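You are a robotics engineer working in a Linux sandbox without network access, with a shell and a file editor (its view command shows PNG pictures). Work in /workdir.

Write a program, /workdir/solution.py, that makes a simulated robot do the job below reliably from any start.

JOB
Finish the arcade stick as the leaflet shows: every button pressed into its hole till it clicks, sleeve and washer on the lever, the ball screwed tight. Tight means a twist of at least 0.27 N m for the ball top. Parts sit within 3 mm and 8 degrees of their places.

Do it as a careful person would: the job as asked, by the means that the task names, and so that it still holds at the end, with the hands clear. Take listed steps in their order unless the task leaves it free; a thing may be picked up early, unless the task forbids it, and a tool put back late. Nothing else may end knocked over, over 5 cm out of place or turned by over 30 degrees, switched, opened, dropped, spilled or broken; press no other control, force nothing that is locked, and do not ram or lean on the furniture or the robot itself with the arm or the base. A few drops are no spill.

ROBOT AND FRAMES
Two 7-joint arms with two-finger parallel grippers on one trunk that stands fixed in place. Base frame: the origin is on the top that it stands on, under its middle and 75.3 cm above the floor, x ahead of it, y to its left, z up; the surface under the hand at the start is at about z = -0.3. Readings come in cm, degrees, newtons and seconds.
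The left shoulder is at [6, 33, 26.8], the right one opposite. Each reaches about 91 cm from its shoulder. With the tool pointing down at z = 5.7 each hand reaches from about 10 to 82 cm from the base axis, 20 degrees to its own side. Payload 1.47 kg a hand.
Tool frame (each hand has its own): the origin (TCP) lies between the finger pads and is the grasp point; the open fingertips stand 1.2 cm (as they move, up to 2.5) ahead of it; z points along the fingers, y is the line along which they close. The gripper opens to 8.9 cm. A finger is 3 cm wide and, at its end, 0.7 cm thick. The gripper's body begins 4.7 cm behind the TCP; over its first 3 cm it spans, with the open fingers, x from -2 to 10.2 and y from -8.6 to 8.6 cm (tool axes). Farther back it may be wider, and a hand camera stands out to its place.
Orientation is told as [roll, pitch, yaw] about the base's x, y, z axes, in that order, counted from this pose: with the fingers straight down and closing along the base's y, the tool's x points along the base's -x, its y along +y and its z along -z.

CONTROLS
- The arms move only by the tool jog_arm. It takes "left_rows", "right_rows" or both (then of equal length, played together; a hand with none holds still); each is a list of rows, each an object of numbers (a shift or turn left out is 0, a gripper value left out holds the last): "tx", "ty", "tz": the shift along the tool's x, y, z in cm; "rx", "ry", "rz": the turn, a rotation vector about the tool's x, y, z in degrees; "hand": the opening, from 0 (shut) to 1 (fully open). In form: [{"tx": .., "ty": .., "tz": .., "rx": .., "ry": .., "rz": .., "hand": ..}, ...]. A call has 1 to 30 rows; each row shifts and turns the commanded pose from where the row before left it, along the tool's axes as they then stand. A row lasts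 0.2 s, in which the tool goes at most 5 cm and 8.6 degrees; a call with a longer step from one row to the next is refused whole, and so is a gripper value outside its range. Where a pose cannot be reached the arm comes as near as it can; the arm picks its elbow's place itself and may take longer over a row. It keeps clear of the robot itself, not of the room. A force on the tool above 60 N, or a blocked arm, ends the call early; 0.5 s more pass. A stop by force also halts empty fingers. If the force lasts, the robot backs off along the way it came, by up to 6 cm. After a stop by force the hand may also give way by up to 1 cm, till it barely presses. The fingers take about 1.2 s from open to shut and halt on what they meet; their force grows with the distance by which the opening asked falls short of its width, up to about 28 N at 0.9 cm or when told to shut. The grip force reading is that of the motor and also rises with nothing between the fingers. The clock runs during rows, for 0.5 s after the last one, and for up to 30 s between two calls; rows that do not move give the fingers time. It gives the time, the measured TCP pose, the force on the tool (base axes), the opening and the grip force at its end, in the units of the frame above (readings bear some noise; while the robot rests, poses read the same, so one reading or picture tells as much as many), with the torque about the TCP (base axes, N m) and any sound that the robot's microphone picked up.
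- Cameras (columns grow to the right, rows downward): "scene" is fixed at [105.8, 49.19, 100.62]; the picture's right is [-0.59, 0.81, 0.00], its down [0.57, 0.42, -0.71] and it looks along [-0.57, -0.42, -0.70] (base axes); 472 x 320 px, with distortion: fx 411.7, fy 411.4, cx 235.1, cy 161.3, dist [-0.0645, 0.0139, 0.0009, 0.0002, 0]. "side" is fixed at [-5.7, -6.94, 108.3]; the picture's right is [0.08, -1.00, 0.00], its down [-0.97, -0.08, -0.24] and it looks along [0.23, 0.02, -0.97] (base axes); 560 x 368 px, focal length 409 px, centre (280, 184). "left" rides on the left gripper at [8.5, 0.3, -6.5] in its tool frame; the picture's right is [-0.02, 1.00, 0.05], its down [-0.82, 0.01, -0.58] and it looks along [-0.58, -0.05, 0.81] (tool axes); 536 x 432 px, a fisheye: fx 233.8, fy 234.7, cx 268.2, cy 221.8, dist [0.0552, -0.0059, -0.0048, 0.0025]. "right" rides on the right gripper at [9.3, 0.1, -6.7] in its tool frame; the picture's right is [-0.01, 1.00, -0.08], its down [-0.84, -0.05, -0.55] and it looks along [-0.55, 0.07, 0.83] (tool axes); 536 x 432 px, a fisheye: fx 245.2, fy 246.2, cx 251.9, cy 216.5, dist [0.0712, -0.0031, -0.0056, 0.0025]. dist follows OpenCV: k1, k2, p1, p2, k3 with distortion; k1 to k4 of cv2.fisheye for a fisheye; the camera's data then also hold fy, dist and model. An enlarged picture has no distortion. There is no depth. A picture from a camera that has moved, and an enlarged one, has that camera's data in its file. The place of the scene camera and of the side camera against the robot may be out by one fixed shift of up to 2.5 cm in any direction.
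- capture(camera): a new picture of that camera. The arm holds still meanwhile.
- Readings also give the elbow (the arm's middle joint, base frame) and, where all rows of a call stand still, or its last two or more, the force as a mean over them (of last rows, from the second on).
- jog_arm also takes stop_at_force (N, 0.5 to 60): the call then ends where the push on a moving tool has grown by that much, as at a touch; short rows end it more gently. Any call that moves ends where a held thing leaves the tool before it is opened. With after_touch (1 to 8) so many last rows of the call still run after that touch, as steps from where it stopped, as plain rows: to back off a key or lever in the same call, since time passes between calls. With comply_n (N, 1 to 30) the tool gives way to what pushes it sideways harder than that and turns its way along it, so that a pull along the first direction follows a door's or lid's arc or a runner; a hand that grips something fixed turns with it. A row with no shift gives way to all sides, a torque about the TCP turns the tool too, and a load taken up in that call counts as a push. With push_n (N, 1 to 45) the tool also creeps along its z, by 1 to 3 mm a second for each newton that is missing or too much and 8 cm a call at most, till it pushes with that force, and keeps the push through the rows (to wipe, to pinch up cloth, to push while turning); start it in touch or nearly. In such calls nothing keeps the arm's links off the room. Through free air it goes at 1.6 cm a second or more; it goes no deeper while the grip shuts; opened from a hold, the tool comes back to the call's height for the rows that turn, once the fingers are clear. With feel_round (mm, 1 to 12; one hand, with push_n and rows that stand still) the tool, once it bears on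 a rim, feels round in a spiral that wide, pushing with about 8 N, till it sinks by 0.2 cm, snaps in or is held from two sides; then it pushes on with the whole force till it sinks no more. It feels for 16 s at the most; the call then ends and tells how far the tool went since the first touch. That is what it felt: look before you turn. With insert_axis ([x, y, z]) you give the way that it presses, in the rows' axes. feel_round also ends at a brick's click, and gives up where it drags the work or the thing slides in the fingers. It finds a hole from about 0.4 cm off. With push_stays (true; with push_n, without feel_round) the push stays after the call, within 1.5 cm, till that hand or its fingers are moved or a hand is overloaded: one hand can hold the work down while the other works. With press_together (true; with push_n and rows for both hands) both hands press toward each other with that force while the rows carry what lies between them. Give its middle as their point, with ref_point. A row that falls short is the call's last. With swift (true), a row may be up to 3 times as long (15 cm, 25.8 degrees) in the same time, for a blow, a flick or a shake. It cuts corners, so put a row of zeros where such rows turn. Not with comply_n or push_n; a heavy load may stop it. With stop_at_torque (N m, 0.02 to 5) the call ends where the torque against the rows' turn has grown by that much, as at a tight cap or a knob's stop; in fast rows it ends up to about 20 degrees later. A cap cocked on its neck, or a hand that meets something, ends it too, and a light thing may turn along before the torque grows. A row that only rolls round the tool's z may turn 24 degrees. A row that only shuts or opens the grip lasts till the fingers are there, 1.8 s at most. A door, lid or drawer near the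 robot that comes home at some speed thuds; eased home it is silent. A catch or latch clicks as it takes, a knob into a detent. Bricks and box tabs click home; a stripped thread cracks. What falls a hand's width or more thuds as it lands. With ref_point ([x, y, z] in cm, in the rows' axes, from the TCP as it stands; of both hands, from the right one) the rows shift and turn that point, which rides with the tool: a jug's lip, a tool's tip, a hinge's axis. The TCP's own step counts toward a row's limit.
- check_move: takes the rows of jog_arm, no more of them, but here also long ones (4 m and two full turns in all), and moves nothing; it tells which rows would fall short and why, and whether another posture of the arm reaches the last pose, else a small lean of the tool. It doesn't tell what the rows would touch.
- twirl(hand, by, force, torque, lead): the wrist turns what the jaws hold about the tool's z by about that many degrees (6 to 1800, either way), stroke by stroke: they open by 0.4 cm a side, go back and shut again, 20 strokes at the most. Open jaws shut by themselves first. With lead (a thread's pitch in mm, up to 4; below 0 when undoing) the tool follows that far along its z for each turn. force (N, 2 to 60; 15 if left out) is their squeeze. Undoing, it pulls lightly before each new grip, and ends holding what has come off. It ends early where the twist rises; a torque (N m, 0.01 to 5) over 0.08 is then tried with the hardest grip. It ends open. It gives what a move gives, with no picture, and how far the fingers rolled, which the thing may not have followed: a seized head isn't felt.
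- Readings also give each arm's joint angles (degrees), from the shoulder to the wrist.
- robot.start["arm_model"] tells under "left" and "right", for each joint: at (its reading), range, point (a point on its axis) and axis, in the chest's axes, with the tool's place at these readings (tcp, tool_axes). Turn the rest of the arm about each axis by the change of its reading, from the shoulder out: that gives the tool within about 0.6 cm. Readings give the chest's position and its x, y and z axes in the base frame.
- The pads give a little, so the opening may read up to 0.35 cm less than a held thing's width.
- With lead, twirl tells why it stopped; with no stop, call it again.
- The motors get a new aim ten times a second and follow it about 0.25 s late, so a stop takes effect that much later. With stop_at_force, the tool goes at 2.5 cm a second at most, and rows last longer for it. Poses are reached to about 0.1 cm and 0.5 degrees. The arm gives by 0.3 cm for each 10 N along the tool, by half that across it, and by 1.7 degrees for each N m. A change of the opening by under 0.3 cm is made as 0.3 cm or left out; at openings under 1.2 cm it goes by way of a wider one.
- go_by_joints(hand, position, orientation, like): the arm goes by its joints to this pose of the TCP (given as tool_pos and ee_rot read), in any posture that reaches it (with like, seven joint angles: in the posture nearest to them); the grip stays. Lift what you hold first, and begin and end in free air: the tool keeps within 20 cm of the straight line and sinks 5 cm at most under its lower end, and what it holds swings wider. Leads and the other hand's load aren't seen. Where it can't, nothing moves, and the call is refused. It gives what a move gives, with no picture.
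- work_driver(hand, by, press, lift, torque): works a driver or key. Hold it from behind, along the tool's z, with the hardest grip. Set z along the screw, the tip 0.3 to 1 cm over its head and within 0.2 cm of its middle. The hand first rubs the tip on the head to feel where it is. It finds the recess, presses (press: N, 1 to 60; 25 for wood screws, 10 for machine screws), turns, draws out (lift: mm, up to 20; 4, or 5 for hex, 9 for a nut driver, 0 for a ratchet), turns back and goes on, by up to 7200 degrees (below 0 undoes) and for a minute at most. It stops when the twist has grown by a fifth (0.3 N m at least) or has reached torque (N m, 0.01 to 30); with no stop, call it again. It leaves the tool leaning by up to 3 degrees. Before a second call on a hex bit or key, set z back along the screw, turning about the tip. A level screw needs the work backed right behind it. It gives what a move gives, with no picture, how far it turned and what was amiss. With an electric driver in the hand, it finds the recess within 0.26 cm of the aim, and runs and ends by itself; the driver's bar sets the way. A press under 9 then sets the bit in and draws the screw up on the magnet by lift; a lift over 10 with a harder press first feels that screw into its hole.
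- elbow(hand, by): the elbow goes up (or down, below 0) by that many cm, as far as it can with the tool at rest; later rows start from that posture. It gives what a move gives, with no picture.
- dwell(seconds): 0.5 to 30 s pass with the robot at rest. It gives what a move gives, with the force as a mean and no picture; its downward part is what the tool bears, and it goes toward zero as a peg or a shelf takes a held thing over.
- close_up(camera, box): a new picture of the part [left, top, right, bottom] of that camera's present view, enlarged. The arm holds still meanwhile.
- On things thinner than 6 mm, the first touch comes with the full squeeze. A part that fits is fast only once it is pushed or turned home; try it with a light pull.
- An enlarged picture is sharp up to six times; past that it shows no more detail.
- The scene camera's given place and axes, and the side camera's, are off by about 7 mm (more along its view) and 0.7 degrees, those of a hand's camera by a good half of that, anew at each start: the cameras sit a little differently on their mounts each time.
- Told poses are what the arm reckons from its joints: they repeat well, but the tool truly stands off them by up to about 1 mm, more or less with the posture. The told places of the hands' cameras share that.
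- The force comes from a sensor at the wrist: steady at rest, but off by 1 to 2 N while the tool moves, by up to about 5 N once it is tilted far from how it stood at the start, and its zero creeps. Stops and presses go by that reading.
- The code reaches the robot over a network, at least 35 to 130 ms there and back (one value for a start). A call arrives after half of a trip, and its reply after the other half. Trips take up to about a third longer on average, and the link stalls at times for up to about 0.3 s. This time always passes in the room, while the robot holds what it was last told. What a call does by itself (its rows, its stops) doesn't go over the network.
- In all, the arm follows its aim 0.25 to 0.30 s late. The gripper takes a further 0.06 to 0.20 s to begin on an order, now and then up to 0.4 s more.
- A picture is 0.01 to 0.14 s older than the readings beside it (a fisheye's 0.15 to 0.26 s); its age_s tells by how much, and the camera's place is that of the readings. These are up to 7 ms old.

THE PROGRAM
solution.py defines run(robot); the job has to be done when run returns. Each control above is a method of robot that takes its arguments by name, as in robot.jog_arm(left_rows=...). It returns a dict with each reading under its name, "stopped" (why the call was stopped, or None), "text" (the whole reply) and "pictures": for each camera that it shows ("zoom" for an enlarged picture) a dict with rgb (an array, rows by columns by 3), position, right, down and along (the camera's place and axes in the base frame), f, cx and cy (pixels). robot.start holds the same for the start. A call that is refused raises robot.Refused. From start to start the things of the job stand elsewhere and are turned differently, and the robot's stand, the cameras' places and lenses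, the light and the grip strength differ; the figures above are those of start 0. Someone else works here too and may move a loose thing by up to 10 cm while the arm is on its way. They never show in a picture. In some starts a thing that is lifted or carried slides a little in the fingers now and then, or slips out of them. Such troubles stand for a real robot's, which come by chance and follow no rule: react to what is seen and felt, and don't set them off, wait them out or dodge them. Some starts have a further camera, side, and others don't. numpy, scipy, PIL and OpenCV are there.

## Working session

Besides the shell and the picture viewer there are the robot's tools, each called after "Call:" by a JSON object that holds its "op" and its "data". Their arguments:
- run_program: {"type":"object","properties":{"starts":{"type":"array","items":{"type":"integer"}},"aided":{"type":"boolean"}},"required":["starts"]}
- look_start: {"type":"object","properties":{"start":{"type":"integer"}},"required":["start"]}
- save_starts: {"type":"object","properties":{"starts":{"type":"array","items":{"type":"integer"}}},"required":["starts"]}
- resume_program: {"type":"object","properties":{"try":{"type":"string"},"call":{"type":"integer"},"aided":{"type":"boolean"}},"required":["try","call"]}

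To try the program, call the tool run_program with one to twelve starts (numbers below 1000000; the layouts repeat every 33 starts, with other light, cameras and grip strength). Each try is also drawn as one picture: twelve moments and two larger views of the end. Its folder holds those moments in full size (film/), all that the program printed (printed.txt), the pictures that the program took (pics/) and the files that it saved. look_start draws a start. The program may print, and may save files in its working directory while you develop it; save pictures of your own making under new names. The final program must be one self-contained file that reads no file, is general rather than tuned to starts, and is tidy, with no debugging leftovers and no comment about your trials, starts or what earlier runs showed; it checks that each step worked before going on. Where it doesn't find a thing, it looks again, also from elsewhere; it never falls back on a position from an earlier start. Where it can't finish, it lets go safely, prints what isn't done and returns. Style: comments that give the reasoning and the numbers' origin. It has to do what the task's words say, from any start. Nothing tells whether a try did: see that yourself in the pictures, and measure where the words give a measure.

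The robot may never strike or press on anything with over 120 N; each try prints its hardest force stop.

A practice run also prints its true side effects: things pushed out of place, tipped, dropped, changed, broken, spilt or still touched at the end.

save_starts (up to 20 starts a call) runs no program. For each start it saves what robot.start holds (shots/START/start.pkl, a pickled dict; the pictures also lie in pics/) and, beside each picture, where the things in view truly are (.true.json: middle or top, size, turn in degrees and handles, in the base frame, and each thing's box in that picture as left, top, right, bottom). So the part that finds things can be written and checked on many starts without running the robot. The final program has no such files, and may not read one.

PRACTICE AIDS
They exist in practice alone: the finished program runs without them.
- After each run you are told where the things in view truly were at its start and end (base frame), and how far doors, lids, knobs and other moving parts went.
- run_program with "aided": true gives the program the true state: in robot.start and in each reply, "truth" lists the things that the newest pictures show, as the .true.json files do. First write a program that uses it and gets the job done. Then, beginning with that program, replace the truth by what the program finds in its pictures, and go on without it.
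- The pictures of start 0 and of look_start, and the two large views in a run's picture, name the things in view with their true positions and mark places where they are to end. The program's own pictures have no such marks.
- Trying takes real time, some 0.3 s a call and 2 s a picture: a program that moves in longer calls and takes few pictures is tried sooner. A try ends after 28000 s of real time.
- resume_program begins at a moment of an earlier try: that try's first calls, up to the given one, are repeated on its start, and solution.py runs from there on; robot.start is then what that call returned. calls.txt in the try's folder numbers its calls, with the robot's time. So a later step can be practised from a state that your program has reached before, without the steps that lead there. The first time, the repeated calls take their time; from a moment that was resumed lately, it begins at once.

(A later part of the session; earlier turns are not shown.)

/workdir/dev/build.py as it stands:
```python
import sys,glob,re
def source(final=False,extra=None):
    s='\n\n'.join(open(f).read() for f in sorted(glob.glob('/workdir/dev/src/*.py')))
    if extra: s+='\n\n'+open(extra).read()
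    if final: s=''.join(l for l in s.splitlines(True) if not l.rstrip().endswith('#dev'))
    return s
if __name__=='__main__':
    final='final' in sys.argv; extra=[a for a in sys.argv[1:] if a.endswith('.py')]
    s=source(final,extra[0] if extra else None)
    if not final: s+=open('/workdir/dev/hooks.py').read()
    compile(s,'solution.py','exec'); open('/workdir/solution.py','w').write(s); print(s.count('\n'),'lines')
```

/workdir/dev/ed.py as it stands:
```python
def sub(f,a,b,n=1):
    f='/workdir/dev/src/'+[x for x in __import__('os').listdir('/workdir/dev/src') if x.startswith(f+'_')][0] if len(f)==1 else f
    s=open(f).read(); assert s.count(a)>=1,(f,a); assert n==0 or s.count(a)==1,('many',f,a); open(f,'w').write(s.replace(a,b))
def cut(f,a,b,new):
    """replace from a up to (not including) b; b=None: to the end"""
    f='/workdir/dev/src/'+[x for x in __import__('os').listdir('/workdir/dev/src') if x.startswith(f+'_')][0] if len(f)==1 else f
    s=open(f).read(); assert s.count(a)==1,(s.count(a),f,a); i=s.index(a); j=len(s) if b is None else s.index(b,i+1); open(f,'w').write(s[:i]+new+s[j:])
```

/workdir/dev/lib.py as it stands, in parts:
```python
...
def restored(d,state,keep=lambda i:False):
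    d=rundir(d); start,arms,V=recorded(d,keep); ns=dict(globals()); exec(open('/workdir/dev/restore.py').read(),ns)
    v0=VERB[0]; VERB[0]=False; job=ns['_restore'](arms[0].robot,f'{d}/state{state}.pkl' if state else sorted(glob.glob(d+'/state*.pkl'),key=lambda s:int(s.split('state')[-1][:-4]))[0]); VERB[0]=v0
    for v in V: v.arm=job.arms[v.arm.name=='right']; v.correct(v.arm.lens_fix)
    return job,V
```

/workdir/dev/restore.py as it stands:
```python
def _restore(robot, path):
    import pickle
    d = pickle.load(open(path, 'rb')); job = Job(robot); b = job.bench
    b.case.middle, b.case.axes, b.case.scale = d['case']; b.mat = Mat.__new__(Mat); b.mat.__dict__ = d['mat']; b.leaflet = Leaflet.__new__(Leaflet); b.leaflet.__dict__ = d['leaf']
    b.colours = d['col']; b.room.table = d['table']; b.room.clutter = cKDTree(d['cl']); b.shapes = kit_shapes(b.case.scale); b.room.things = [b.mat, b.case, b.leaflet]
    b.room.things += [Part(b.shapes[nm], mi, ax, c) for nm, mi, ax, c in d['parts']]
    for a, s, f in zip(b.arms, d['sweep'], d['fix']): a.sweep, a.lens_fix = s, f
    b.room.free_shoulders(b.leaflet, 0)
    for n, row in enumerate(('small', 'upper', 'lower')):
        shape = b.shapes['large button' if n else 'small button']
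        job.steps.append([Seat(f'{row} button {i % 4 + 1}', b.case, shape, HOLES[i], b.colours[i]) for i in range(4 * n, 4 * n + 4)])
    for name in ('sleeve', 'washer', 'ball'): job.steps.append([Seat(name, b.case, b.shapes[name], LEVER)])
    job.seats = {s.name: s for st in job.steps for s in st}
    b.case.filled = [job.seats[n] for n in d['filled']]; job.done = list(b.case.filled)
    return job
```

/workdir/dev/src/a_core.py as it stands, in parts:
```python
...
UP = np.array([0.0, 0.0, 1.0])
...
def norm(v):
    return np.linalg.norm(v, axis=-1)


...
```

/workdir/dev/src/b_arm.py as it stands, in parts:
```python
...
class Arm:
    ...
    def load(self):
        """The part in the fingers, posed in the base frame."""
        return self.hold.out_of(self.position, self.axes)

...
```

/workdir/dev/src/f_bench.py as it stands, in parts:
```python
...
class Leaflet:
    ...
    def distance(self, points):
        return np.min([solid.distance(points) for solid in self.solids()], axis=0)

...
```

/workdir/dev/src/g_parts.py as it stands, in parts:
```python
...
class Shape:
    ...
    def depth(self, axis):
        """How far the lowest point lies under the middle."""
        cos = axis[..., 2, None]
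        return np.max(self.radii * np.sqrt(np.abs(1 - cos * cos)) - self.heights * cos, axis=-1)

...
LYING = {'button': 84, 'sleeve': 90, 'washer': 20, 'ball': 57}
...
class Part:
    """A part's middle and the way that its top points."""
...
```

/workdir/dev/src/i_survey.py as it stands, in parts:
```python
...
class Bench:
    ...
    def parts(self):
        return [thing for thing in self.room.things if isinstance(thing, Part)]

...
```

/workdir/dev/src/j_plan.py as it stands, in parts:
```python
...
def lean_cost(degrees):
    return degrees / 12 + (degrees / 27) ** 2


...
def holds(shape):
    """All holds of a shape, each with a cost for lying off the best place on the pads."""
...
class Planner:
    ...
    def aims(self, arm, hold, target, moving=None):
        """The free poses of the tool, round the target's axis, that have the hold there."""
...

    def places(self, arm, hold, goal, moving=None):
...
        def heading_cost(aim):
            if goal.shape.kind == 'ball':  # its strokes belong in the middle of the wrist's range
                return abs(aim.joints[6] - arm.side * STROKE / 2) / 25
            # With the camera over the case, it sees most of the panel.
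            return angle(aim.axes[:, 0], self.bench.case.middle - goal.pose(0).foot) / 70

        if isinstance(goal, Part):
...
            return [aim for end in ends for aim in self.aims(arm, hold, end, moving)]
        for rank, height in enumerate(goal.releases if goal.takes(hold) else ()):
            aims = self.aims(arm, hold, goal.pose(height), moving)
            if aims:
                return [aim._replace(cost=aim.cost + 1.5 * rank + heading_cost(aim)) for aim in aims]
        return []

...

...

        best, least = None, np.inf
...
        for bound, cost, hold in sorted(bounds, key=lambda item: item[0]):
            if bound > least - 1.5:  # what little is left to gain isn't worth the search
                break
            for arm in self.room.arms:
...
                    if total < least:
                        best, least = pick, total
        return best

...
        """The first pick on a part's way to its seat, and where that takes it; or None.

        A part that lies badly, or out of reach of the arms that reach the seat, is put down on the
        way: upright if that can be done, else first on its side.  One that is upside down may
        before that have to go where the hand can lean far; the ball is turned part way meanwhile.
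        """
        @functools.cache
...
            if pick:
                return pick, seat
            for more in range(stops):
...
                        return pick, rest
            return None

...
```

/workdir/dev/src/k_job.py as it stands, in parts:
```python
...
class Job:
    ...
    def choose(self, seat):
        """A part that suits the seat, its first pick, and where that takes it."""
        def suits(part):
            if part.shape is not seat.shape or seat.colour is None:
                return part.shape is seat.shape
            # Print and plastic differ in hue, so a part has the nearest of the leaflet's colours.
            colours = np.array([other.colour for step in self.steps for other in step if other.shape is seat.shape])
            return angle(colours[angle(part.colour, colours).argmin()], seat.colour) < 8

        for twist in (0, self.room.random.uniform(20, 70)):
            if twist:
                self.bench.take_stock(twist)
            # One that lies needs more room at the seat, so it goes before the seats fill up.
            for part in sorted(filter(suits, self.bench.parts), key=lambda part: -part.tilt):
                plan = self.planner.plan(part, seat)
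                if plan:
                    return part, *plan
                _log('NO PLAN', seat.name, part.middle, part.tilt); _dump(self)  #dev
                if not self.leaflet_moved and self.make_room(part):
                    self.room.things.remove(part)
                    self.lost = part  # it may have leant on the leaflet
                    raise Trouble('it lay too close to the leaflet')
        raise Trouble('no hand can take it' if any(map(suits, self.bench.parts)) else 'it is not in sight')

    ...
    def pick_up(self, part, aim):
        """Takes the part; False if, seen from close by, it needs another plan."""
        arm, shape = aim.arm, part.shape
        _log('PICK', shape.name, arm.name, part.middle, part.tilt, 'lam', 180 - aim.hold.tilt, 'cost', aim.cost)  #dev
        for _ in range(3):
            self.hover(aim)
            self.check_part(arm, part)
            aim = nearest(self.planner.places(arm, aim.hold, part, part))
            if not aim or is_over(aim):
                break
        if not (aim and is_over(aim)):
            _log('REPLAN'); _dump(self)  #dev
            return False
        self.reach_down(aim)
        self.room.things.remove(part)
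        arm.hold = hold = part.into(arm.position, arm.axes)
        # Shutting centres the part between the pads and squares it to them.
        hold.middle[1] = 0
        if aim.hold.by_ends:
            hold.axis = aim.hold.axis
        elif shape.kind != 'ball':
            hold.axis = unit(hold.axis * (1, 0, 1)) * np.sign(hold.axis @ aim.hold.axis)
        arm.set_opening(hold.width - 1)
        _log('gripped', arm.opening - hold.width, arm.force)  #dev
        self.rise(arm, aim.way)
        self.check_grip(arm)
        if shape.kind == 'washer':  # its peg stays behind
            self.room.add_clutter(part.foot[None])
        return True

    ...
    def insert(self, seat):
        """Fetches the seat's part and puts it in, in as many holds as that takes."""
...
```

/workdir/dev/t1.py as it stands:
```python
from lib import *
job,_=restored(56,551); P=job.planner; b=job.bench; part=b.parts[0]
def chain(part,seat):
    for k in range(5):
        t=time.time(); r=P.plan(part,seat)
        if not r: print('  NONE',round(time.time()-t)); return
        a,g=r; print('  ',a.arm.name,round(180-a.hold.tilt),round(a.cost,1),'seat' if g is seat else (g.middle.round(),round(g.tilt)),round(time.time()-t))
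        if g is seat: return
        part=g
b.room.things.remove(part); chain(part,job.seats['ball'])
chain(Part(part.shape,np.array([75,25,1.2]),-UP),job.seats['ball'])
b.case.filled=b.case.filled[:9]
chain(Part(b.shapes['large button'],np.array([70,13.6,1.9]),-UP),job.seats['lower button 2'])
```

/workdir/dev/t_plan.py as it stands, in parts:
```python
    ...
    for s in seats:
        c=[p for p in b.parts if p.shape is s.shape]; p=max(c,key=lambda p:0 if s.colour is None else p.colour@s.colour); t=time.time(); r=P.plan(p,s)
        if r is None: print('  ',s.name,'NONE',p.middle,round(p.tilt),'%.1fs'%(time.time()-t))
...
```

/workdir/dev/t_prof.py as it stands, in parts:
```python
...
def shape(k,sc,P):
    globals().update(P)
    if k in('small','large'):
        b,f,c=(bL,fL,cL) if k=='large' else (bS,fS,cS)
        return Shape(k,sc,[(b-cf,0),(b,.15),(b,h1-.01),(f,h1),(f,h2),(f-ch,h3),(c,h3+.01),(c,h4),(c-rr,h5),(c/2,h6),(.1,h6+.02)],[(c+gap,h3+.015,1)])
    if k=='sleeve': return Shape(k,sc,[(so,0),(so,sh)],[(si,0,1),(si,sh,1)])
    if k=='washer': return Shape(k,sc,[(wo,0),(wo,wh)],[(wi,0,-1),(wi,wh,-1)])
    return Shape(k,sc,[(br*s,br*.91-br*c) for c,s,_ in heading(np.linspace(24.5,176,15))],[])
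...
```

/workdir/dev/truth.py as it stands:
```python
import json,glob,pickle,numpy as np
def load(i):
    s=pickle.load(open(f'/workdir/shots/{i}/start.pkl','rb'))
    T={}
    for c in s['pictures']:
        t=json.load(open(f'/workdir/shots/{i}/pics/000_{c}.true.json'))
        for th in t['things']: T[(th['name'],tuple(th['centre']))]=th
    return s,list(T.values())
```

```bash
cd /workdir/dev; export OMP_NUM_THREADS=1; cat > /tmp/e.py <<'E'
import sys; sys.path.insert(0,'/workdir/dev')
from ed import *
cut('j','''    def transfer(self, part, goal''',None,'''    def transfer(self, start, goal, places):
        """The pick of the cheapest way to take a part from a pose to a goal in one hold, or None."""
        def leans(hold):
            return np.abs(180 - hold.tilt - np.array([start.tilt, getattr(goal, 'tilt', 0)]))

        best, least = None, np.inf
        bounds = [(cost + lean_cost(leans(hold)).sum(), cost, hold)
                  for cost, hold in holds(start.shape) if leans(hold).max() < 95]
        for bound, cost, hold in sorted(bounds, key=lambda item: item[0]):
            if bound > least - 1.5:  # what little is left to gain isn't worth the search
                break
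            for arm in self.room.arms:
                picks = places(arm, hold, start)
                ends = picks and places(arm, hold, goal)
                for pick, end in itertools.product(picks, ends):
                    total = (cost + pick.cost + np.abs(pick.joints - arm.joints).max() / 180
                             + end.cost + np.abs(end.joints - pick.joints).max() / 120)
                    if total < least:
                        best, least = pick, total
        return best

    def plan(self, part, seat):
        """The first pick on a part's way to its seat, and where that takes it; or None.

        A part that lies badly, or out of reach of the arms that reach the seat, is put down on the
        way: upright if that can be done, else first on its side.  One that is upside down may
        before that have to go where the hand can lean far; the ball is turned part way meanwhile.
        """
        @functools.cache
        def first_move(start, stops):
            pick = self.transfer(start, seat, places)
            if pick:
                return pick, seat
            for more in range(stops):
                for rest in rests(tilts[more]):
                    pick = self.transfer(start, rest, places)
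                    if pick and first_move(rest, more):
                        return pick, rest
            return None

        places = functools.cache(lambda arm, hold, goal: self.places(arm, hold, goal, part))
        rests = functools.cache(lambda tilt: self.rests(part.shape, tilt, part))
        kind = part.shape.kind
        tilts = [0, LYING[kind]] + [105 if kind == 'ball' else 180] * bool(part.tilt > 100)
        # Flat on the mat, the washer would be too thin to be pinched up again.
        return first_move(part, 0 if kind == 'washer' else len(tilts))
''')
cut('j','''    def picks(self, arm''','''    def places(''','')
sub('j','''        """The aims that bring a hold to a goal, which is a seat or a pose to rest in."""''','''        """The aims that have a hold at a goal, which is a seat or a pose that the part lies in."""''')
sub('j','''            return self.aims(arm, hold, goal, moving)
''','''            ends = [goal, Part(goal.shape, goal.middle, -goal.axis)][:1 + goal.shape.two_way]
            return [aim for end in ends for aim in self.aims(arm, hold, end, moving)]
''')
sub('k','self.planner.picks(arm, aim.hold, part, part)','self.planner.places(arm, aim.hold, part, part)')
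sub('k','self.planner.plan(part, seat, part)','self.planner.plan(part, seat)')
sub('/workdir/dev/t_plan.py','P.plan(p,s,p)','P.plan(p,s)')
sub('/workdir/dev/t1.py','P.plan(part,seat,part)','P.plan(part,seat)')
E
python3 /tmp/e.py; python3 build.py; timeout 560 python3 -u t1.py
```

```text
2383 lines
   left 142 0.9 (array([ 52., -16.,   2.]), 105) 115
   left 90 2.2 (array([ 52., -16.,   2.]), 57) 33
   right 23 4.7 (array([ 52., -16.,   2.]), 0) 11
   left 0 0.0 seat 0
   left 150 3.7 (array([ 52., -16.,   2.]), 105) 68
   left 90 2.2 (array([ 52., -16.,   2.]), 57) 32
   right 23 4.7 (array([ 52., -16.,   2.]), 0) 11
   left 0 0.0 seat 0
  NONE 158
```

```bash
cd /workdir/dev; export OMP_NUM_THREADS=1; cat > t2.py <<'E'
from lib import *
job,_=restored(56,551); P=job.planner; b=job.bench; b.room.things.remove(b.parts[0]); b.case.filled=b.case.filled[:9]; sh=b.shapes['large button']; seat=job.seats['lower button 2']
def rng(arm,pp,lo,hi):
    out=sorted({round(float(np.degrees(np.arctan2(-h.axis[0],-h.axis[2])))) for c,h in holds(sh) if lo<=180-h.tilt<=hi and not h.by_ends and c in(0,1,1+4*1.1**2) and P.places(arm,h,pp)})
    return [(min(s),max(s)) for s in ([o for o in out if o<0],[o for o in out if o>=0]) if s]
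print('seat',[rng(a,seat,0,33) for a in b.arms])
for t in (180,0,84):
    for r in P.rests(sh,t)[:4 if t!=84 else 8]: print(t,r.middle.round(),r.axis,[rng(a,r,t-75,t+75) for a in b.arms],flush=True)
E
timeout 500 python3 t2.py
```

```text
seat [[(-30, -7), (0, 30)], [(-30, -7), (0, 30)]]
180 [ 52. -16.   2.] [ 0.  0. -1.] [[(-180, -135), (120, 172)], [(-180, -142), (112, 172)]]
180 [51. 29.  2.] [ 0.  0. -1.] [[(-180, -142), (120, 172)], [(-165, -142), (128, 165)]]
180 [ 63. -16.   2.] [ 0.  0. -1.] [[(-165, -142), (120, 165)], [(-180, -142), (120, 172)]]
180 [47. -9.  2.] [ 0.  0. -1.] [[(-180, -135), (120, 172)], [(-180, -142), (120, 172)]]
0 [ 52. -16.   2.] [0. 0. 1.] [[(-68, -7), (0, 45)], [(-68, -7), (0, 45)]]
0 [51. 29.  2.] [0. 0. 1.] [[(-68, -7), (0, 45)], [(-53, -15), (15, 45)]]
0 [ 63. -16.   2.] [0. 0. 1.] [[(-68, -7), (7, 45)], [(-68, -7), (0, 45)]]
0 [47. -9.  2.] [0. 0. 1.] [[(-60, -7), (0, 45)], [(-68, -7), (0, 45)]]
84 [ 52. -16.   2.] [0.99 0.   0.1 ] [[(-142, -60), (60, 128)], [(-135, -45), (38, 128)]]
84 [ 52. -16.   2.] [0.7 0.7 0.1] [[(-142, -53), (30, 128)], [(-150, -53), (38, 128)]]
84 [ 52. -16.   2.] [0.   0.99 0.1 ] [[(-112, -60), (38, 112)], [(-150, -60), (38, 128)]]
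84 [ 52. -16.   2.] [-0.7  0.7  0.1] [[(-90, -53), (22, 90)], [(-150, -53), (22, 120)]]
84 [ 52. -16.   2.] [-0.99  0.    0.1 ] [[(-112, -38), (30, 112)], [(-135, -38), (22, 128)]]
84 [ 52. -16.   2.] [-0.7 -0.7  0.1] [[(-135, -38), (30, 120)], [(-135, -38), (15, 128)]]
84 [ 52. -16.   2.] [-0.   -0.99  0.1 ] [[(-128, -60), (60, 105)], [(-128, -38), (15, 105)]]
84 [ 52. -16.   2.] [ 0.7 -0.7  0.1] [[(-142, -75), (75, 120)], [(-142, -53), (22, 120)]]
```

Call:
{"op": "save_starts", "data": {"starts": [2000,2001,2002,2003,2004,2005,2006,2007,2008,2009,2010,2011,2012,2013,2014,2015,2016,2017,2018,2019]}}

```text
shots/2000: start.pkl, pics/000_scene.true.json, pics/000_right.true.json, pics/000_left.true.json, pics/000_side.true.json
shots/2001: start.pkl, pics/000_scene.true.json, pics/000_right.true.json, pics/000_left.true.json, pics/000_side.true.json
shots/2002: start.pkl, pics/000_scene.true.json, pics/000_right.true.json, pics/000_left.true.json, pics/000_side.true.json
shots/2003: start.pkl, pics/000_scene.true.json, pics/000_right.true.json, pics/000_left.true.json, pics/000_side.true.json
shots/2004: start.pkl, pics/000_scene.true.json, pics/000_right.true.json, pics/000_left.true.json, pics/000_side.true.json
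shots/2005: start.pkl, pics/000_scene.true.json, pics/000_right.true.json, pics/000_left.true.json, pics/000_side.true.json
shots/2006: start.pkl, pics/000_scene.true.json, pics/000_right.true.json, pics/000_left.true.json, pics/000_side.true.json
shots/2007: start.pkl, pics/000_scene.true.json, pics/000_right.true.json, pics/000_left.true.json, pics/000_side.true.json
shots/2008: start.pkl, pics/000_scene.true.json, pics/000_right.true.json, pics/000_left.true.json, pics/000_side.true.json
shots/2009: start.pkl, pics/000_scene.true.json, pics/000_right.true.json, pics/000_left.true.json, pics/000_side.true.json
shots/2010: start.pkl, pics/000_scene.true.json, pics/000_right.true.json, pics/000_left.true.json, pics/000_side.true.json
shots/2011: start.pkl, pics/000_scene.true.json, pics/000_right.true.json, pics/000_left.true.json, pics/000_side.true.json
shots/2012: start.pkl, pics/000_scene.true.json, pics/000_right.true.json, pics/000_left.true.json, pics/000_side.true.json
shots/2013: start.pkl, pics/000_scene.true.json, pics/000_right.true.json, pics/000_left.true.json, pics/000_side.true.json
shots/2014: start.pkl, pics/000_scene.true.json, pics/000_right.true.json, pics/000_left.true.json, pics/000_side.true.json
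shots/2015: start.pkl, pics/000_scene.true.json, pics/000_right.true.json, pics/000_left.true.json, pics/000_side.true.json
shots/2016: start.pkl, pics/000_scene.true.json, pics/000_right.true.json, pics/000_left.true.json, pics/000_side.true.json
shots/2017: start.pkl, pics/000_scene.true.json, pics/000_right.true.json, pics/000_left.true.json, pics/000_side.true.json
shots/2018: start.pkl, pics/000_scene.true.json, pics/000_right.true.json, pics/000_left.true.json, pics/000_side.true.json
shots/2019: start.pkl, pics/000_scene.true.json, pics/000_right.true.json, pics/000_left.true.json, pics/000_side.true.json
```

Call:
{"op": "save_starts", "data": {"starts": [2020,2021,2022,2023,2024,2025,2026,2027,2028,2029,2030,2031,2032,2033,2034,2035,2036,2037,2038,2039]}}

```text
shots/2020: start.pkl, pics/000_scene.true.json, pics/000_right.true.json, pics/000_left.true.json, pics/000_side.true.json
shots/2021: start.pkl, pics/000_scene.true.json, pics/000_right.true.json, pics/000_left.true.json, pics/000_side.true.json
shots/2022: start.pkl, pics/000_scene.true.json, pics/000_right.true.json, pics/000_left.true.json, pics/000_side.true.json
shots/2023: start.pkl, pics/000_scene.true.json, pics/000_right.true.json, pics/000_left.true.json, pics/000_side.true.json
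shots/2024: start.pkl, pics/000_scene.true.json, pics/000_right.true.json, pics/000_left.true.json, pics/000_side.true.json
shots/2025: start.pkl, pics/000_scene.true.json, pics/000_right.true.json, pics/000_left.true.json, pics/000_side.true.json
shots/2026: start.pkl, pics/000_scene.true.json, pics/000_right.true.json, pics/000_left.true.json, pics/000_side.true.json
shots/2027: start.pkl, pics/000_scene.true.json, pics/000_right.true.json, pics/000_left.true.json, pics/000_side.true.json
shots/2028: start.pkl, pics/000_scene.true.json, pics/000_right.true.json, pics/000_left.true.json, pics/000_side.true.json
shots/2029: start.pkl, pics/000_scene.true.json, pics/000_right.true.json, pics/000_left.true.json, pics/000_side.true.json
shots/2030: start.pkl, pics/000_scene.true.json, pics/000_right.true.json, pics/000_left.true.json, pics/000_side.true.json
shots/2031: start.pkl, pics/000_scene.true.json, pics/000_right.true.json, pics/000_left.true.json, pics/000_side.true.json
shots/2032: start.pkl, pics/000_scene.true.json, pics/000_right.true.json, pics/000_left.true.json, pics/000_side.true.json
shots/2033: start.pkl, pics/000_scene.true.json, pics/000_right.true.json, pics/000_left.true.json, pics/000_side.true.json
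shots/2034: start.pkl, pics/000_scene.true.json, pics/000_right.true.json, pics/000_left.true.json, pics/000_side.true.json
shots/2035: start.pkl, pics/000_scene.true.json, pics/000_right.true.json, pics/000_left.true.json, pics/000_side.true.json
shots/2036: start.pkl, pics/000_scene.true.json, pics/000_right.true.json, pics/000_left.true.json, pics/000_side.true.json
shots/2037: start.pkl, pics/000_scene.true.json, pics/000_right.true.json, pics/000_left.true.json, pics/000_side.true.json
shots/2038: start.pkl, pics/000_scene.true.json, pics/000_right.true.json, pics/000_left.true.json, pics/000_side.true.json
shots/2039: start.pkl, pics/000_scene.true.json, pics/000_right.true.json, pics/000_left.true.json, pics/000_side.true.json
```

```bash
cd /workdir/dev; export OMP_NUM_THREADS=1; cat > t3.py <<'E'
from lib import *
for i in range(2000,2040):
    s,T=load(i); s0,T0=load(i%33)
    o=[(kind(t)[:2],np.round(t['centre']).astype(int).tolist(),t['tilt']) for t in T if kind(t)!='case' and t['tilt']>8 and not(kind(t)=='sleeve' and abs(t['tilt']-90)<3)]
    o0=[(kind(t)[:2],t['tilt']) for t in T0 if kind(t)!='case' and t['tilt']>8 and not(kind(t)=='sleeve' and abs(t['tilt']-90)<3)]
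    mv=[(kind(t)[:2],round(min(norm(np.array(t['centre'][:2])-u['centre'][:2]) for u in T0 if u['name']==t['name']))) for t in T]
    mv=[m for m in mv if m[1]>1]
    if o or o0 or mv: print(i,i%33,o,'was',o0,'moved',mv)
E
python3 t3.py; cat > t2.py <<'E'
from lib import *
job,_=restored(56,551); P=job.planner; b=job.bench; b.room.things.remove(b.parts[0]); b.case.filled=b.case.filled[:9]; sh=b.shapes['large button']; seat=job.seats['lower button 2']
R=P.rests(sh,84)
for r in R[3:6]:
    t=time.time(); x=P.plan(r,seat); print(r.axis,x and (x[0].arm.name,round(180-x[0].hold.tilt),x[1] is seat),round(time.time()-t),flush=True)
r=P.rests(sh,180)[0]; print(r.middle,r.tilt)
places = functools.cache(lambda arm, hold, goal: P.places(arm, hold, goal))
for g in R[3:6]:
    x=P.transfer(r,g,places); print(x and (x.arm.name,round(180-x.hold.tilt),x.cost))
p=Part(sh,np.array([70,13.6,1.9]),-UP); print(b.room.distance(p.middle[None]), b.case.foot+sh.depth(-UP)); x=P.transfer(p,r,places); print(x and x.cost)
E
timeout 500 python3 t2.py
```

```text
2000 20 [('la', [76, -9, 2], 21)] was [] moved []
2001 21 [('la', [37, -29, 1], 84)] was [('la', 84)] moved []
2002 22 [('ba', [35, 35, 2], 123)] was [('ba', 123)] moved [('ba', 3)]
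2005 25 [('ba', [78, 30, 1], 54)] was [('ba', 123)] moved [('ba', 2)]
2006 26 [('la', [27, -54, 2], 24)] was [('la', 24)] moved []
2008 28 [('la', [19, 53, 1], 84)] was [('la', 21), ('la', 84)] moved []
2009 29 [('la', [73, 21, 1], 84), ('la', [48, -37, 1], 84)] was [('la', 83), ('la', 84)] moved []
2010 30 [('la', [83, -9, 1], 84)] was [('la', 84)] moved []
2014 1 [('la', [48, -11, 1], 84)] was [('la', 83)] moved [('la', 2)]
2015 2 [('la', [53, 38, 1], 84)] was [('la', 83)] moved []
2018 5 [('la', [51, -15, 1], 84), ('sm', [51, -20, 1], 137)] was [('la', 84), ('sm', 138)] moved [('sm', 2)]
2020 7 [('la', [74, -20, 1], 84)] was [('la', 84)] moved []
2021 8 [('la', [33, -62, 1], 83), ('la', [15, -50, 1], 28), ('sm', [45, 14, 1], 84)] was [('la', 84), ('la', 28), ('sm', 84)] moved []
2023 10 [('la', [77, -6, 1], 84)] was [('la', 25), ('la', 84)] moved []
2033 20 [('la', [76, -9, 2], 23)] was [] moved []
2034 21 [('la', [39, -29, 2], 26)] was [('la', 84)] moved [('la', 2)]
2035 22 [('ba', [33, 35, 2], 123)] was [('ba', 123)] moved [('ba', 4)]
2038 25 [('ba', [77, 30, 1], 99)] was [('ba', 123)] moved []
2039 26 [('la', [27, -54, 2], 25)] was [('la', 24)] moved []
[-0.7  0.7  0.1] ('right', 30, True) 9
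[-0.99  0.    0.1 ] ('left', 45, False) 14
[-0.7 -0.7  0.1] ('right', 30, True) 8
[ 51.63 -15.63   1.79] 179.99988540334746
None
None
None
[1.35] 1.7941637438977183
0.6348067399799147
```

```bash
cd /workdir/dev; export OMP_NUM_THREADS=1; cat > t2.py <<'E'
from lib import *
job,_=restored(56,551); P=job.planner; b=job.bench; b.room.things.remove(b.parts[0]); b.case.filled=b.case.filled[:9]; sh=b.shapes[sys.argv[1]+' button']
r=P.rests(sh,180)[0]
places = functools.cache(lambda arm, hold, goal: P.places(arm, hold, goal))
for tilt,dz in ((84,0),(84,.3),(84,.6),(100,0),(100,.3)):
  o=[]
  for g in P.rests(sh,tilt)[:8]:
    g.middle=g.middle+dz*UP
    x=P.transfer(r,g,places); o.append(x and (x.arm.name[0],round(180-x.hold.tilt),round(float(x.cost))))
  print(sys.argv[1],tilt,dz,o,flush=True)
E
(timeout 500 python3 t2.py large & timeout 500 python3 t2.py small; wait)
```

```text
small 84 0 [None, None, None, None, None, None, None, None]
large 84 0 [None, None, None, None, None, None, None, None]
small 84 0.3 [None, None, None, None, None, None, None, None]
large 84 0.3 [None, None, ('r', 112, 17), ('r', 112, 17), ('r', 112, 17), ('r', 112, 17), None, ('r', 112, 17)]
small 84 0.6 [None, None, None, None, None, None, None, None]
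large 84 0.6 [('l', 120, 13), ('l', 120, 13), ('r', 120, 12), ('r', 112, 17), ('r', 120, 12), ('r', 112, 17), None, ('r', 112, 17)]
small 100 0 [None, None, None, None, None, None, None, None]
large 100 0 [('l', 120, 13), ('l', 120, 13), ('r', 120, 12), ('r', 120, 12), ('r', 120, 12), ('r', 120, 12), ('r', 120, 12), ('r', 120, 12)]
small 100 0.3 [None, None, None, None, None, None, None, None]
large 100 0.3 [('l', 127, 10), ('l', 127, 10), ('r', 127, 10), ('r', 120, 12), ('r', 127, 10), ('r', 120, 12), ('r', 120, 12), ('r', 120, 12)]
```

```bash
cd /workdir/dev; wc -l src/*.py; cat build.py; ls ../runs | tail -20
```

```text
    86 src/a_core.py
   272 src/b_arm.py
    84 src/c_view.py
   109 src/d_edges.py
   118 src/e_case.py
   113 src/f_bench.py
   299 src/g_parts.py
   188 src/h_room.py
   350 src/i_survey.py
   179 src/j_plan.py
   522 src/k_job.py
  2320 total
import sys,glob,re
def source(final=False,extra=None):
    s='\n\n'.join(open(f).read() for f in sorted(glob.glob('/workdir/dev/src/*.py')))
    if extra: s+='\n\n'+open(extra).read()
    if final: s=''.join(l for l in s.splitlines(True) if not l.rstrip().endswith('#dev'))
    return s
if __name__=='__main__':
    final='final' in sys.argv; extra=[a for a in sys.argv[1:] if a.endswith('.py')]
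    s=source(final,extra[0] if extra else None)
    if not final: s+=open('/workdir/dev/hooks.py').read()
    compile(s,'solution.py','exec'); open('/workdir/solution.py','w').write(s); print(s.count('\n'),'lines')
024_start80
024_start94
025_start40
025_start46
025_start54
025_start59
025_start62
025_start63
026_start42
026_start45
026_start48
026_start50
026_start51
026_start52
026_start56
026_start64
026_start65
026_start69
026_start72
026_start92
```

```bash
cd /workdir/dev; cat src/a_core.py src/b_arm.py
```

```text
"""Finishes the arcade stick: twelve buttons, the sleeve, the washer and the ball top.

Both hands first look at the bench from above.  The case's holes calibrate the hand cameras, the
leaflet's view "from above" tells which colour goes where, and the parts are found by their
outlines.  Each part is then fetched, measured in the fingers, fitted and checked, in the order of
the leaflet's steps.

Lengths are in cm, angles in degrees, forces in N, all in the base frame unless a name says
otherwise.  A pose is a position and a matrix whose columns are the axes.
"""
import collections
import contextlib
import copy
import functools
import itertools
import re

import cv2
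import numpy as np
from scipy import ndimage
from scipy.optimize import linear_sum_assignment
from scipy.signal import fftconvolve
from scipy.sparse.csgraph import dijkstra
from scipy.spatial import cKDTree
from scipy.spatial.transform import Rotation

# ------------------------------------------------------------------------------------ geometry

UP = np.array([0.0, 0.0, 1.0])
FINGERS_DOWN = np.diag([-1.0, 1.0, -1.0])  # the tool's axes at roll = pitch = yaw = 0


def norm(v):
    return np.linalg.norm(v, axis=-1)


def dot(a, b):
    return np.sum(a * b, axis=-1)


def unit(v):
    return v / (norm(v)[..., None] + 1e-12)


def across(v, axis):
    """The part of v that is square to the unit vector axis."""
    return v - dot(v, axis)[..., None] * axis


def angle(a, b):
    return np.degrees(np.arccos(np.clip(dot(unit(a), unit(b)), -1, 1)))


def angle_about(axis, a, b):
    """The signed turn about the unit vector axis that takes a towards b."""
    return np.degrees(np.arctan2(dot(axis, np.cross(a, b)), dot(across(a, axis), b)))


def heading(degrees):
    a = np.radians(degrees)
    return np.stack([np.cos(a), np.sin(a), np.zeros_like(a)], axis=-1)


def turn(rotation_vector):
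    flat = Rotation.from_rotvec(np.reshape(rotation_vector, (-1, 3)), degrees=True)
    return flat.as_matrix().reshape(np.shape(rotation_vector) + (3,))


def turn_vector(matrix):
    return Rotation.from_matrix(matrix).as_rotvec(degrees=True)


def axes_from(z, y):
    """Axes with the given z, and with y as near to the given one as that allows."""
    z = unit(z)
    y = unit(across(y, z))
    return np.stack(np.broadcast_arrays(np.cross(y, z), y, z), axis=-1)


def axes_along(z):
    """Some axes with the given z."""
    return axes_from(z, np.eye(3)[np.argmin(np.abs(z), axis=-1)])


def rotate(axes, v):
    return np.einsum('...ij,...j->...i', axes, v)
# ------------------------------------------------------------------------------------ the arms

FULL_OPENING = 8.9
ROW_SHIFT, ROW_TURN = 4.5, 8.0  # a little under the 5 cm and 8.6 degrees that a row may take
REST = [{'tz': 0.0}] * 2        # the arm lags by 0.3 s; two idle rows let it settle fully

# The right arm as balls (link, x, y, z, radius), from the shoulder with all joints at zero,
# measured on pictures of the robot.  The left arm is its mirror image.
ARM_BALLS = np.array([
    (0, 0, 0, -26, 6.6), (0, 0, 0, -21, 5.8), (0, 0, 0, -16, 5.6), (1, 0, 0, -11, 5.4),
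    (1, 0, 0, -6, 5.4), (1, 0, 1, -1, 5.4), (1, 0, 5, 0, 5), (2, 0, 8, 0, 5), (2, 0, 7, 5.5, 5.8),
    (2, 0, 5.5, 9, 5.8), (2, 0, 3, 13, 5.7), (2, 0, 0, 18, 5), (3, 1, 0, 23, 5), (3, 5, 0, 29, 5),
    (4, 5, -8, 29, 5), (4, 2, -7, 35, 5), (4, -1.5, -3, 41, 4.6), (4, -2.5, 0, 46, 4.4),
    (5, -2.5, -3, 51, 4.4), (5, -2.5, -7, 57, 4), (5, -2.5, -7, 63.5, 4.6), (6, -2.5, 0, 63.5, 4.8),
    (6, -6, 0, 63.5, 4), (6, -10.1, 0, 64, 4.6), (6, -10.1, 0, 69, 4.2)])
HOUSING, ROOT = 7, slice(8, 11)  # the balls of the shoulder's housing and of the upper arm's root


def fingertip(opening):
    """How far the fingertips stand ahead of the TCP: they swing back as they open."""
    return np.interp(opening, [3.1, 4.9, 6.7, FULL_OPENING], [2.45, 2.28, 1.94, 1.2])


def finger_balls(opening):
    """The pads (3.2 wide, 4 long, 0.6 thick) and the ribs behind them, as balls in tool axes."""
    y, tip = opening / 2, fingertip(opening)
    one = [(x, y + 0.3, tip - back, 0.33)
           for x in (-1.25, -0.42, 0.42, 1.25) for back in (0.33, 1.2, 2.3, 3.6)]
    one += [(0, y + 0.65, tip - back, 0.8) for back in (1.5, 2.6, 3.8)]
    return np.vstack([one, np.array(one) * (1, -1, 1, 1)])


FINGERS = len(finger_balls(0))


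class Trouble(Exception):
    """A step did not work out; the message says what was seen or felt."""


class Arm:
    """One arm: its readings, its shape and kinematics, and its plain moves."""

    def __init__(self, robot, name, readings):
        self.robot, self.name, self.readings = robot, name, readings
        self.side = 1 if name == 'left' else -1
        self.lens_fix = np.zeros(6)  # the camera's true shift and turn against its told place
        self.hold = None  # the part in the fingers, posed in the tool's frame
        self.rest = None  # where that part is to be put down if it can't be fitted, if planned

        model = robot.start['arm_model'][name]
        chest_axes, chest = np.array(readings['chest axes']), np.array(readings['chest position'])
        self.limits = np.array(model['range'])
        self.points = np.array(model['point']) @ chest_axes + chest
        self.shafts = unit(np.array(model['axis']) @ chest_axes)
        # Turn the told model back to all joints at zero, where the arm points straight up.
        turns, shifts = self.links(-np.array(model['at']))
        self.points = rotate(turns[:7], self.points) + shifts[:7]
        self.shafts = rotate(turns[:7], self.shafts)
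        self.zero_tcp = turns[7] @ (model['tcp'] @ chest_axes + chest) + shifts[7]
        self.zero_axes = turns[7] @ (model['tool_axes'] @ chest_axes).T
        self.shoulder = self.points[0]
        # Joint 1 swings the shoulder's housing about, and the leaflet may stand within its sweep.
        # So it keeps to this range, which is widened once the leaflet has been seen.
        self.sweep = self.joints[[0, 0]]
        self.swivels = [0]  # the elbow's places that are worth trying; see inverse

        self.optics = robot.capture(camera=name)['pictures'][name]
        self.eye = (self.optics['position'] - self.position) @ self.axes
        self.eye_axes = np.array([self.optics[k] for k in ('right', 'down', 'along')]) @ self.axes
        # The free view runs from the picture's top to the fingertips; gaze is its middle.
        top = turn(53 * self.optics['cy'] / self.optics['fy'] * self.eye_axes[0]) @ self.eye_axes[2]
        self.gaze = unit(top + unit(fingertip(FULL_OPENING) * UP + (1.6, 0, 0) - self.eye))

    @property
    def position(self):
        return np.array(self.readings[self.name + '_tool_pos'])

    @property
    def axes(self):
        told = Rotation.from_euler('xyz', self.readings[self.name + '_ee_rot'], degrees=True)
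        return told.as_matrix() @ FINGERS_DOWN

    @property
    def joints(self):
        return np.array(self.readings[self.name + '_joint angles'])

    @property
    def opening(self):
        return self.readings[self.name + '_grip_width']

    @property
    def squeeze(self):
        return self.readings[self.name + '_gripper_force']

    @property
    def force(self):
        return np.array(self.readings[self.name + '_wrist_force'])

    @property
    def load(self):
        """The part in the fingers, posed in the base frame."""
        return self.hold.out_of(self.position, self.axes)

    @property
    def parked(self):
        """The posture that is folded up high and to its own side, out of the other arm's way."""
        first = np.clip(-65, *self.sweep)
        return np.array([first, -20, -65 - first, 55, 0, 130, 0])

    def links(self, joints):
        """The turn and shift of links 0 to 7 for one posture or for an array of them."""
        turns = [np.broadcast_to(np.eye(3), joints.shape[:-1] + (3, 3))]
        shifts = [np.zeros(joints.shape[:-1] + (3,))]
        for i, (point, shaft) in enumerate(zip(self.points, self.shafts)):
            own = turn(joints[..., i, None] * shaft)
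            shifts.append(shifts[-1] + rotate(turns[-1], point - own @ point))
            turns.append(turns[-1] @ own)
        return np.stack(turns, axis=-3), np.stack(shifts, axis=-2)

    def forward(self, joints):
        turns, shifts = self.links(joints)
        last = turns[..., 7, :, :]
        return last @ self.zero_tcp + shifts[..., 7, :], last @ self.zero_axes

    def inverse(self, position, axes, swivel=0):
        """Elbow-up postures for tool poses, and how far they are from any limit.

        Joint 1 points at the wrist, or swivel degrees inwards of it, as far as its sweep allows;
        joint 3 makes up the rest.  The slack is in degrees, and below zero where a pose is out of
        reach.  The last joint's axis passes beside the wrist, on the side that the forearm points
        to, so the wrist's place and the forearm's direction are found from each other in turn.
        """
        def swung(radians, start, towards):
            return np.cos(radians)[..., None] * start + np.sin(radians)[..., None] * towards

        position, z = np.broadcast_arrays(position, axes[..., 2])
        upper, fore, hand = np.diff([*self.points[[0, 3, 5]], self.zero_tcp], axis=0)
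        a, b, signs = norm(upper), norm(fore), np.sign(self.shafts.sum(axis=1))
        aside = unit(across(position - self.shoulder, z))
        for _ in range(25):
            wrist = position - self.shoulder - hand[2] * z + hand[0] * aside
            span = np.clip(norm(wrist), abs(a - b) + 0.1, a + b - 0.1)
            at_shoulder = np.arccos((a * a + span * span - b * b) / (2 * a * span))
            at_wrist = np.arccos((b * b + span * span - a * a) / (2 * b * span))
            off_axis = at_shoulder + np.arctan2(upper[0], upper[2])  # of the wrist, from joint 3
            bend = off_axis + at_wrist - np.arctan2(fore[0], fore[2])
            first = signs[0] * angle_about(UP, heading(0), wrist) + swivel
            first = signs[0] * np.clip(first, *self.sweep)
            out, left = heading(first), heading(first + 90)
            third = np.arcsin(np.clip(dot(wrist, left) / (span * np.sin(off_axis)), -1, 1))
            lift = (np.arctan2(dot(wrist, out), wrist[..., 2])
                    - np.arctan2(np.sin(off_axis) * np.cos(third), np.cos(off_axis)))
            along, ahead = swung(lift, UP, out), swung(third, swung(lift, out, -UP), left)
            forearm = swung(bend, along, ahead)
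            aside = unit(aside + unit(across(forearm, z)))
        hinge = unit(np.cross(forearm, z))
        joints = signs * np.stack([
            first, *np.degrees([lift, third, bend]),
            angle_about(forearm, np.cross(along, ahead), hinge), angle(forearm, z),
            angle_about(z, hinge, axes @ self.zero_axes[1])], axis=-1)
        slack = np.minimum(joints - self.limits[:, 0], self.limits[:, 1] - joints).min(axis=-1)
        # A stretched elbow or wrist is singular, so these count as limits too.
        slack = np.min([slack, np.degrees(at_shoulder + at_wrist) - 12, angle(forearm, z) - 12,
                        80 - np.abs(joints[..., 2])], axis=0)
        reached = norm(self.forward(joints)[0] - position) < 0.3
        return joints, np.where(reached, slack, -1.0)

    def hand_balls(self, opening):
        """The fingers, their knuckles, the body and the camera, as balls in tool axes."""
        out = np.interp(opening, [0, 3.6, FULL_OPENING], [3.9, 5.6, 7.4])
        back = np.interp(opening, [0, 3.6, FULL_OPENING], [-4.3, -4.9, -6.8])
        root = np.array([0, opening / 2 + 1.0, fingertip(opening) - 4.9, 1.3])
        knuckle, hinge = np.array([0, out, back, 1.4]), np.array([0, 3.6, -9, 1.5])
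        one = np.vstack([np.linspace(root, knuckle, 4), np.linspace(knuckle, hinge, 3)[1:],
                         (root + (0, 1.3, -6, 1.5)) / 2,
                         (0.4, 2.8, -7.2, 2.8), (0, 2, -11, 3.7), (0, 1.5, -14, 3.9)])
        camera = np.append(self.eye - 1.3 * self.eye_axes[2], 2.1)
        middle = [(0.4, 0, -7, 2.7), (0, 0, -17, 5.2), (-4.2, 0, -9.5, 2), (-4.2, 0, -11, 2),
                  (4.5, 0, -11.3, 1.4), (6.6, 0, -10, 1.4), camera]
        return np.vstack([finger_balls(opening), one, one * (1, -1, 1, 1), middle])

    def arm_balls(self, joints):
        """The middles of ARM_BALLS in these postures."""
        turns, shifts = self.links(joints)
        link = ARM_BALLS[:, 0].astype(int)
        at_zero = self.shoulder + ARM_BALLS[:, 1:4] * (1, -self.side, 1)
        return rotate(turns[..., link, :, :], at_zero) + shifts[..., link, :]

    def balls(self, parked=False):
        """The whole arm and hand, as they stand now or when parked."""
        hand, joints = self.hand_balls(self.opening), self.parked if parked else self.joints
        position, axes = self.forward(joints) if parked else (self.position, self.axes)
        return np.vstack([np.c_[self.arm_balls(joints), ARM_BALLS[:, 4]],
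                          np.c_[position + hand[:, :3] @ axes.T, hand[:, 3]]])

    def call(self, control, **arguments):
        """Works a control; gives the reason why it stopped, if it did."""
        reply = getattr(self.robot, control)(**arguments)
        self.readings.update(reply)
        self.readings['clicks'] += bool(re.search('heard:.*(snap|click)', reply['text']))
        return reply['stopped']

    def jog(self, rows, **options):
        """Plays rows, 30 to a call; True if they were stopped.  Unasked for, that is trouble."""
        for first in range(0, len(rows), 30):
            stop = self.call('jog_arm', **{self.name + '_rows': rows[first:first + 30]}, **options)
            if stop and not options:
                raise Trouble(f'the {self.name} arm stopped: {stop}')
            if stop:
                return True
        return False

    def rows(self, shift, pace, twist=np.zeros(3)):
        """Rows for a straight shift, with an even turn about the tool's axes."""
        count = int(max(norm(shift) / ROW_SHIFT, norm(twist) / ROW_TURN) / pace) + 1
        steps = [np.append(shift @ self.axes @ turn(twist * row / count), twist) / count
                 for row in range(count)]
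        return [dict(zip(('tx', 'ty', 'tz', 'rx', 'ry', 'rz'), step.tolist())) for step in steps]

    def glide(self, position, axes=None, pace=1.0, within=0.3):
        """Moves straight through free air.  Rows are relative, so what is left over is made up."""
        axes = self.axes if axes is None else axes
        for _ in range(3):
            self.jog(self.rows(position - self.position, pace, turn_vector(self.axes.T @ axes)) + REST)
            miss = norm(self.position - position)
            if miss > 3 or (miss < within and norm(turn_vector(axes.T @ self.axes)) < 1):
                break
        if miss > within:
            raise Trouble(f'the {self.name} hand fell {miss:.1f} cm short of its aim')

    def swing(self, joints, splits=3):
        """Goes by the joints to a posture."""
        position, axes = self.forward(joints)
        told = Rotation.from_matrix(axes @ FINGERS_DOWN).as_euler('xyz', degrees=True)
        try:
            stop = self.call('go_by_joints', hand=self.name, position=position.tolist(),
                             orientation=told.tolist(), like=joints.tolist())
            if stop:
                raise Trouble(f'the {self.name} arm stopped: {stop}')
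        except self.robot.Refused:  # the way bends too far from a straight line; a half bends less
            for posture in ((self.joints + joints) / 2, joints):
                if splits:
                    self.swing(posture, splits - 1)
                else:
                    self.glide(*self.forward(posture))

    def feel(self, shift, force, row=0.3):
        """Shifts slowly till the push has grown by force; True if it touched something."""
        return self.jog(self.rows(shift, row / ROW_SHIFT), stop_at_force=force)

    def push(self, forces, clicks):
        """Presses straight down ever harder, till more than so many clicks were heard; True if so.

        The arm yields in its joints, by about 0.05 cm a newton upwards and 0.012 outwards.  That
        would shove the work along, so the aim goes inwards as much, and gives way to what is left.
        """
        idle, total = self.force, np.zeros(3)
        inward = unit(across(self.shoulder - self.position, UP))
        for force in forces:
            load = self.force - idle
            shift = (force - load[2]) * (0.012 * inward - 0.05 * UP) + 0.015 * across(load, UP)
            self.jog(self.rows(shift, 0.06))
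            total += shift
            _log('push', force, (self.force - idle) @ axes_from(UP, inward), total @ axes_from(UP, inward), self.position, round(norm(across(self.shoulder - self.position, UP))))  #dev
            if self.readings['clicks'] > clicks:
                break
        self.jog(self.rows(-total, 0.15))
        return self.readings['clicks'] > clicks

    def set_opening(self, opening):
        if abs(opening - self.opening) > 0.3:  # smaller changes aren't made as asked
            self.jog([{'hand': float(np.clip(opening / FULL_OPENING, 0, 1))}])
```

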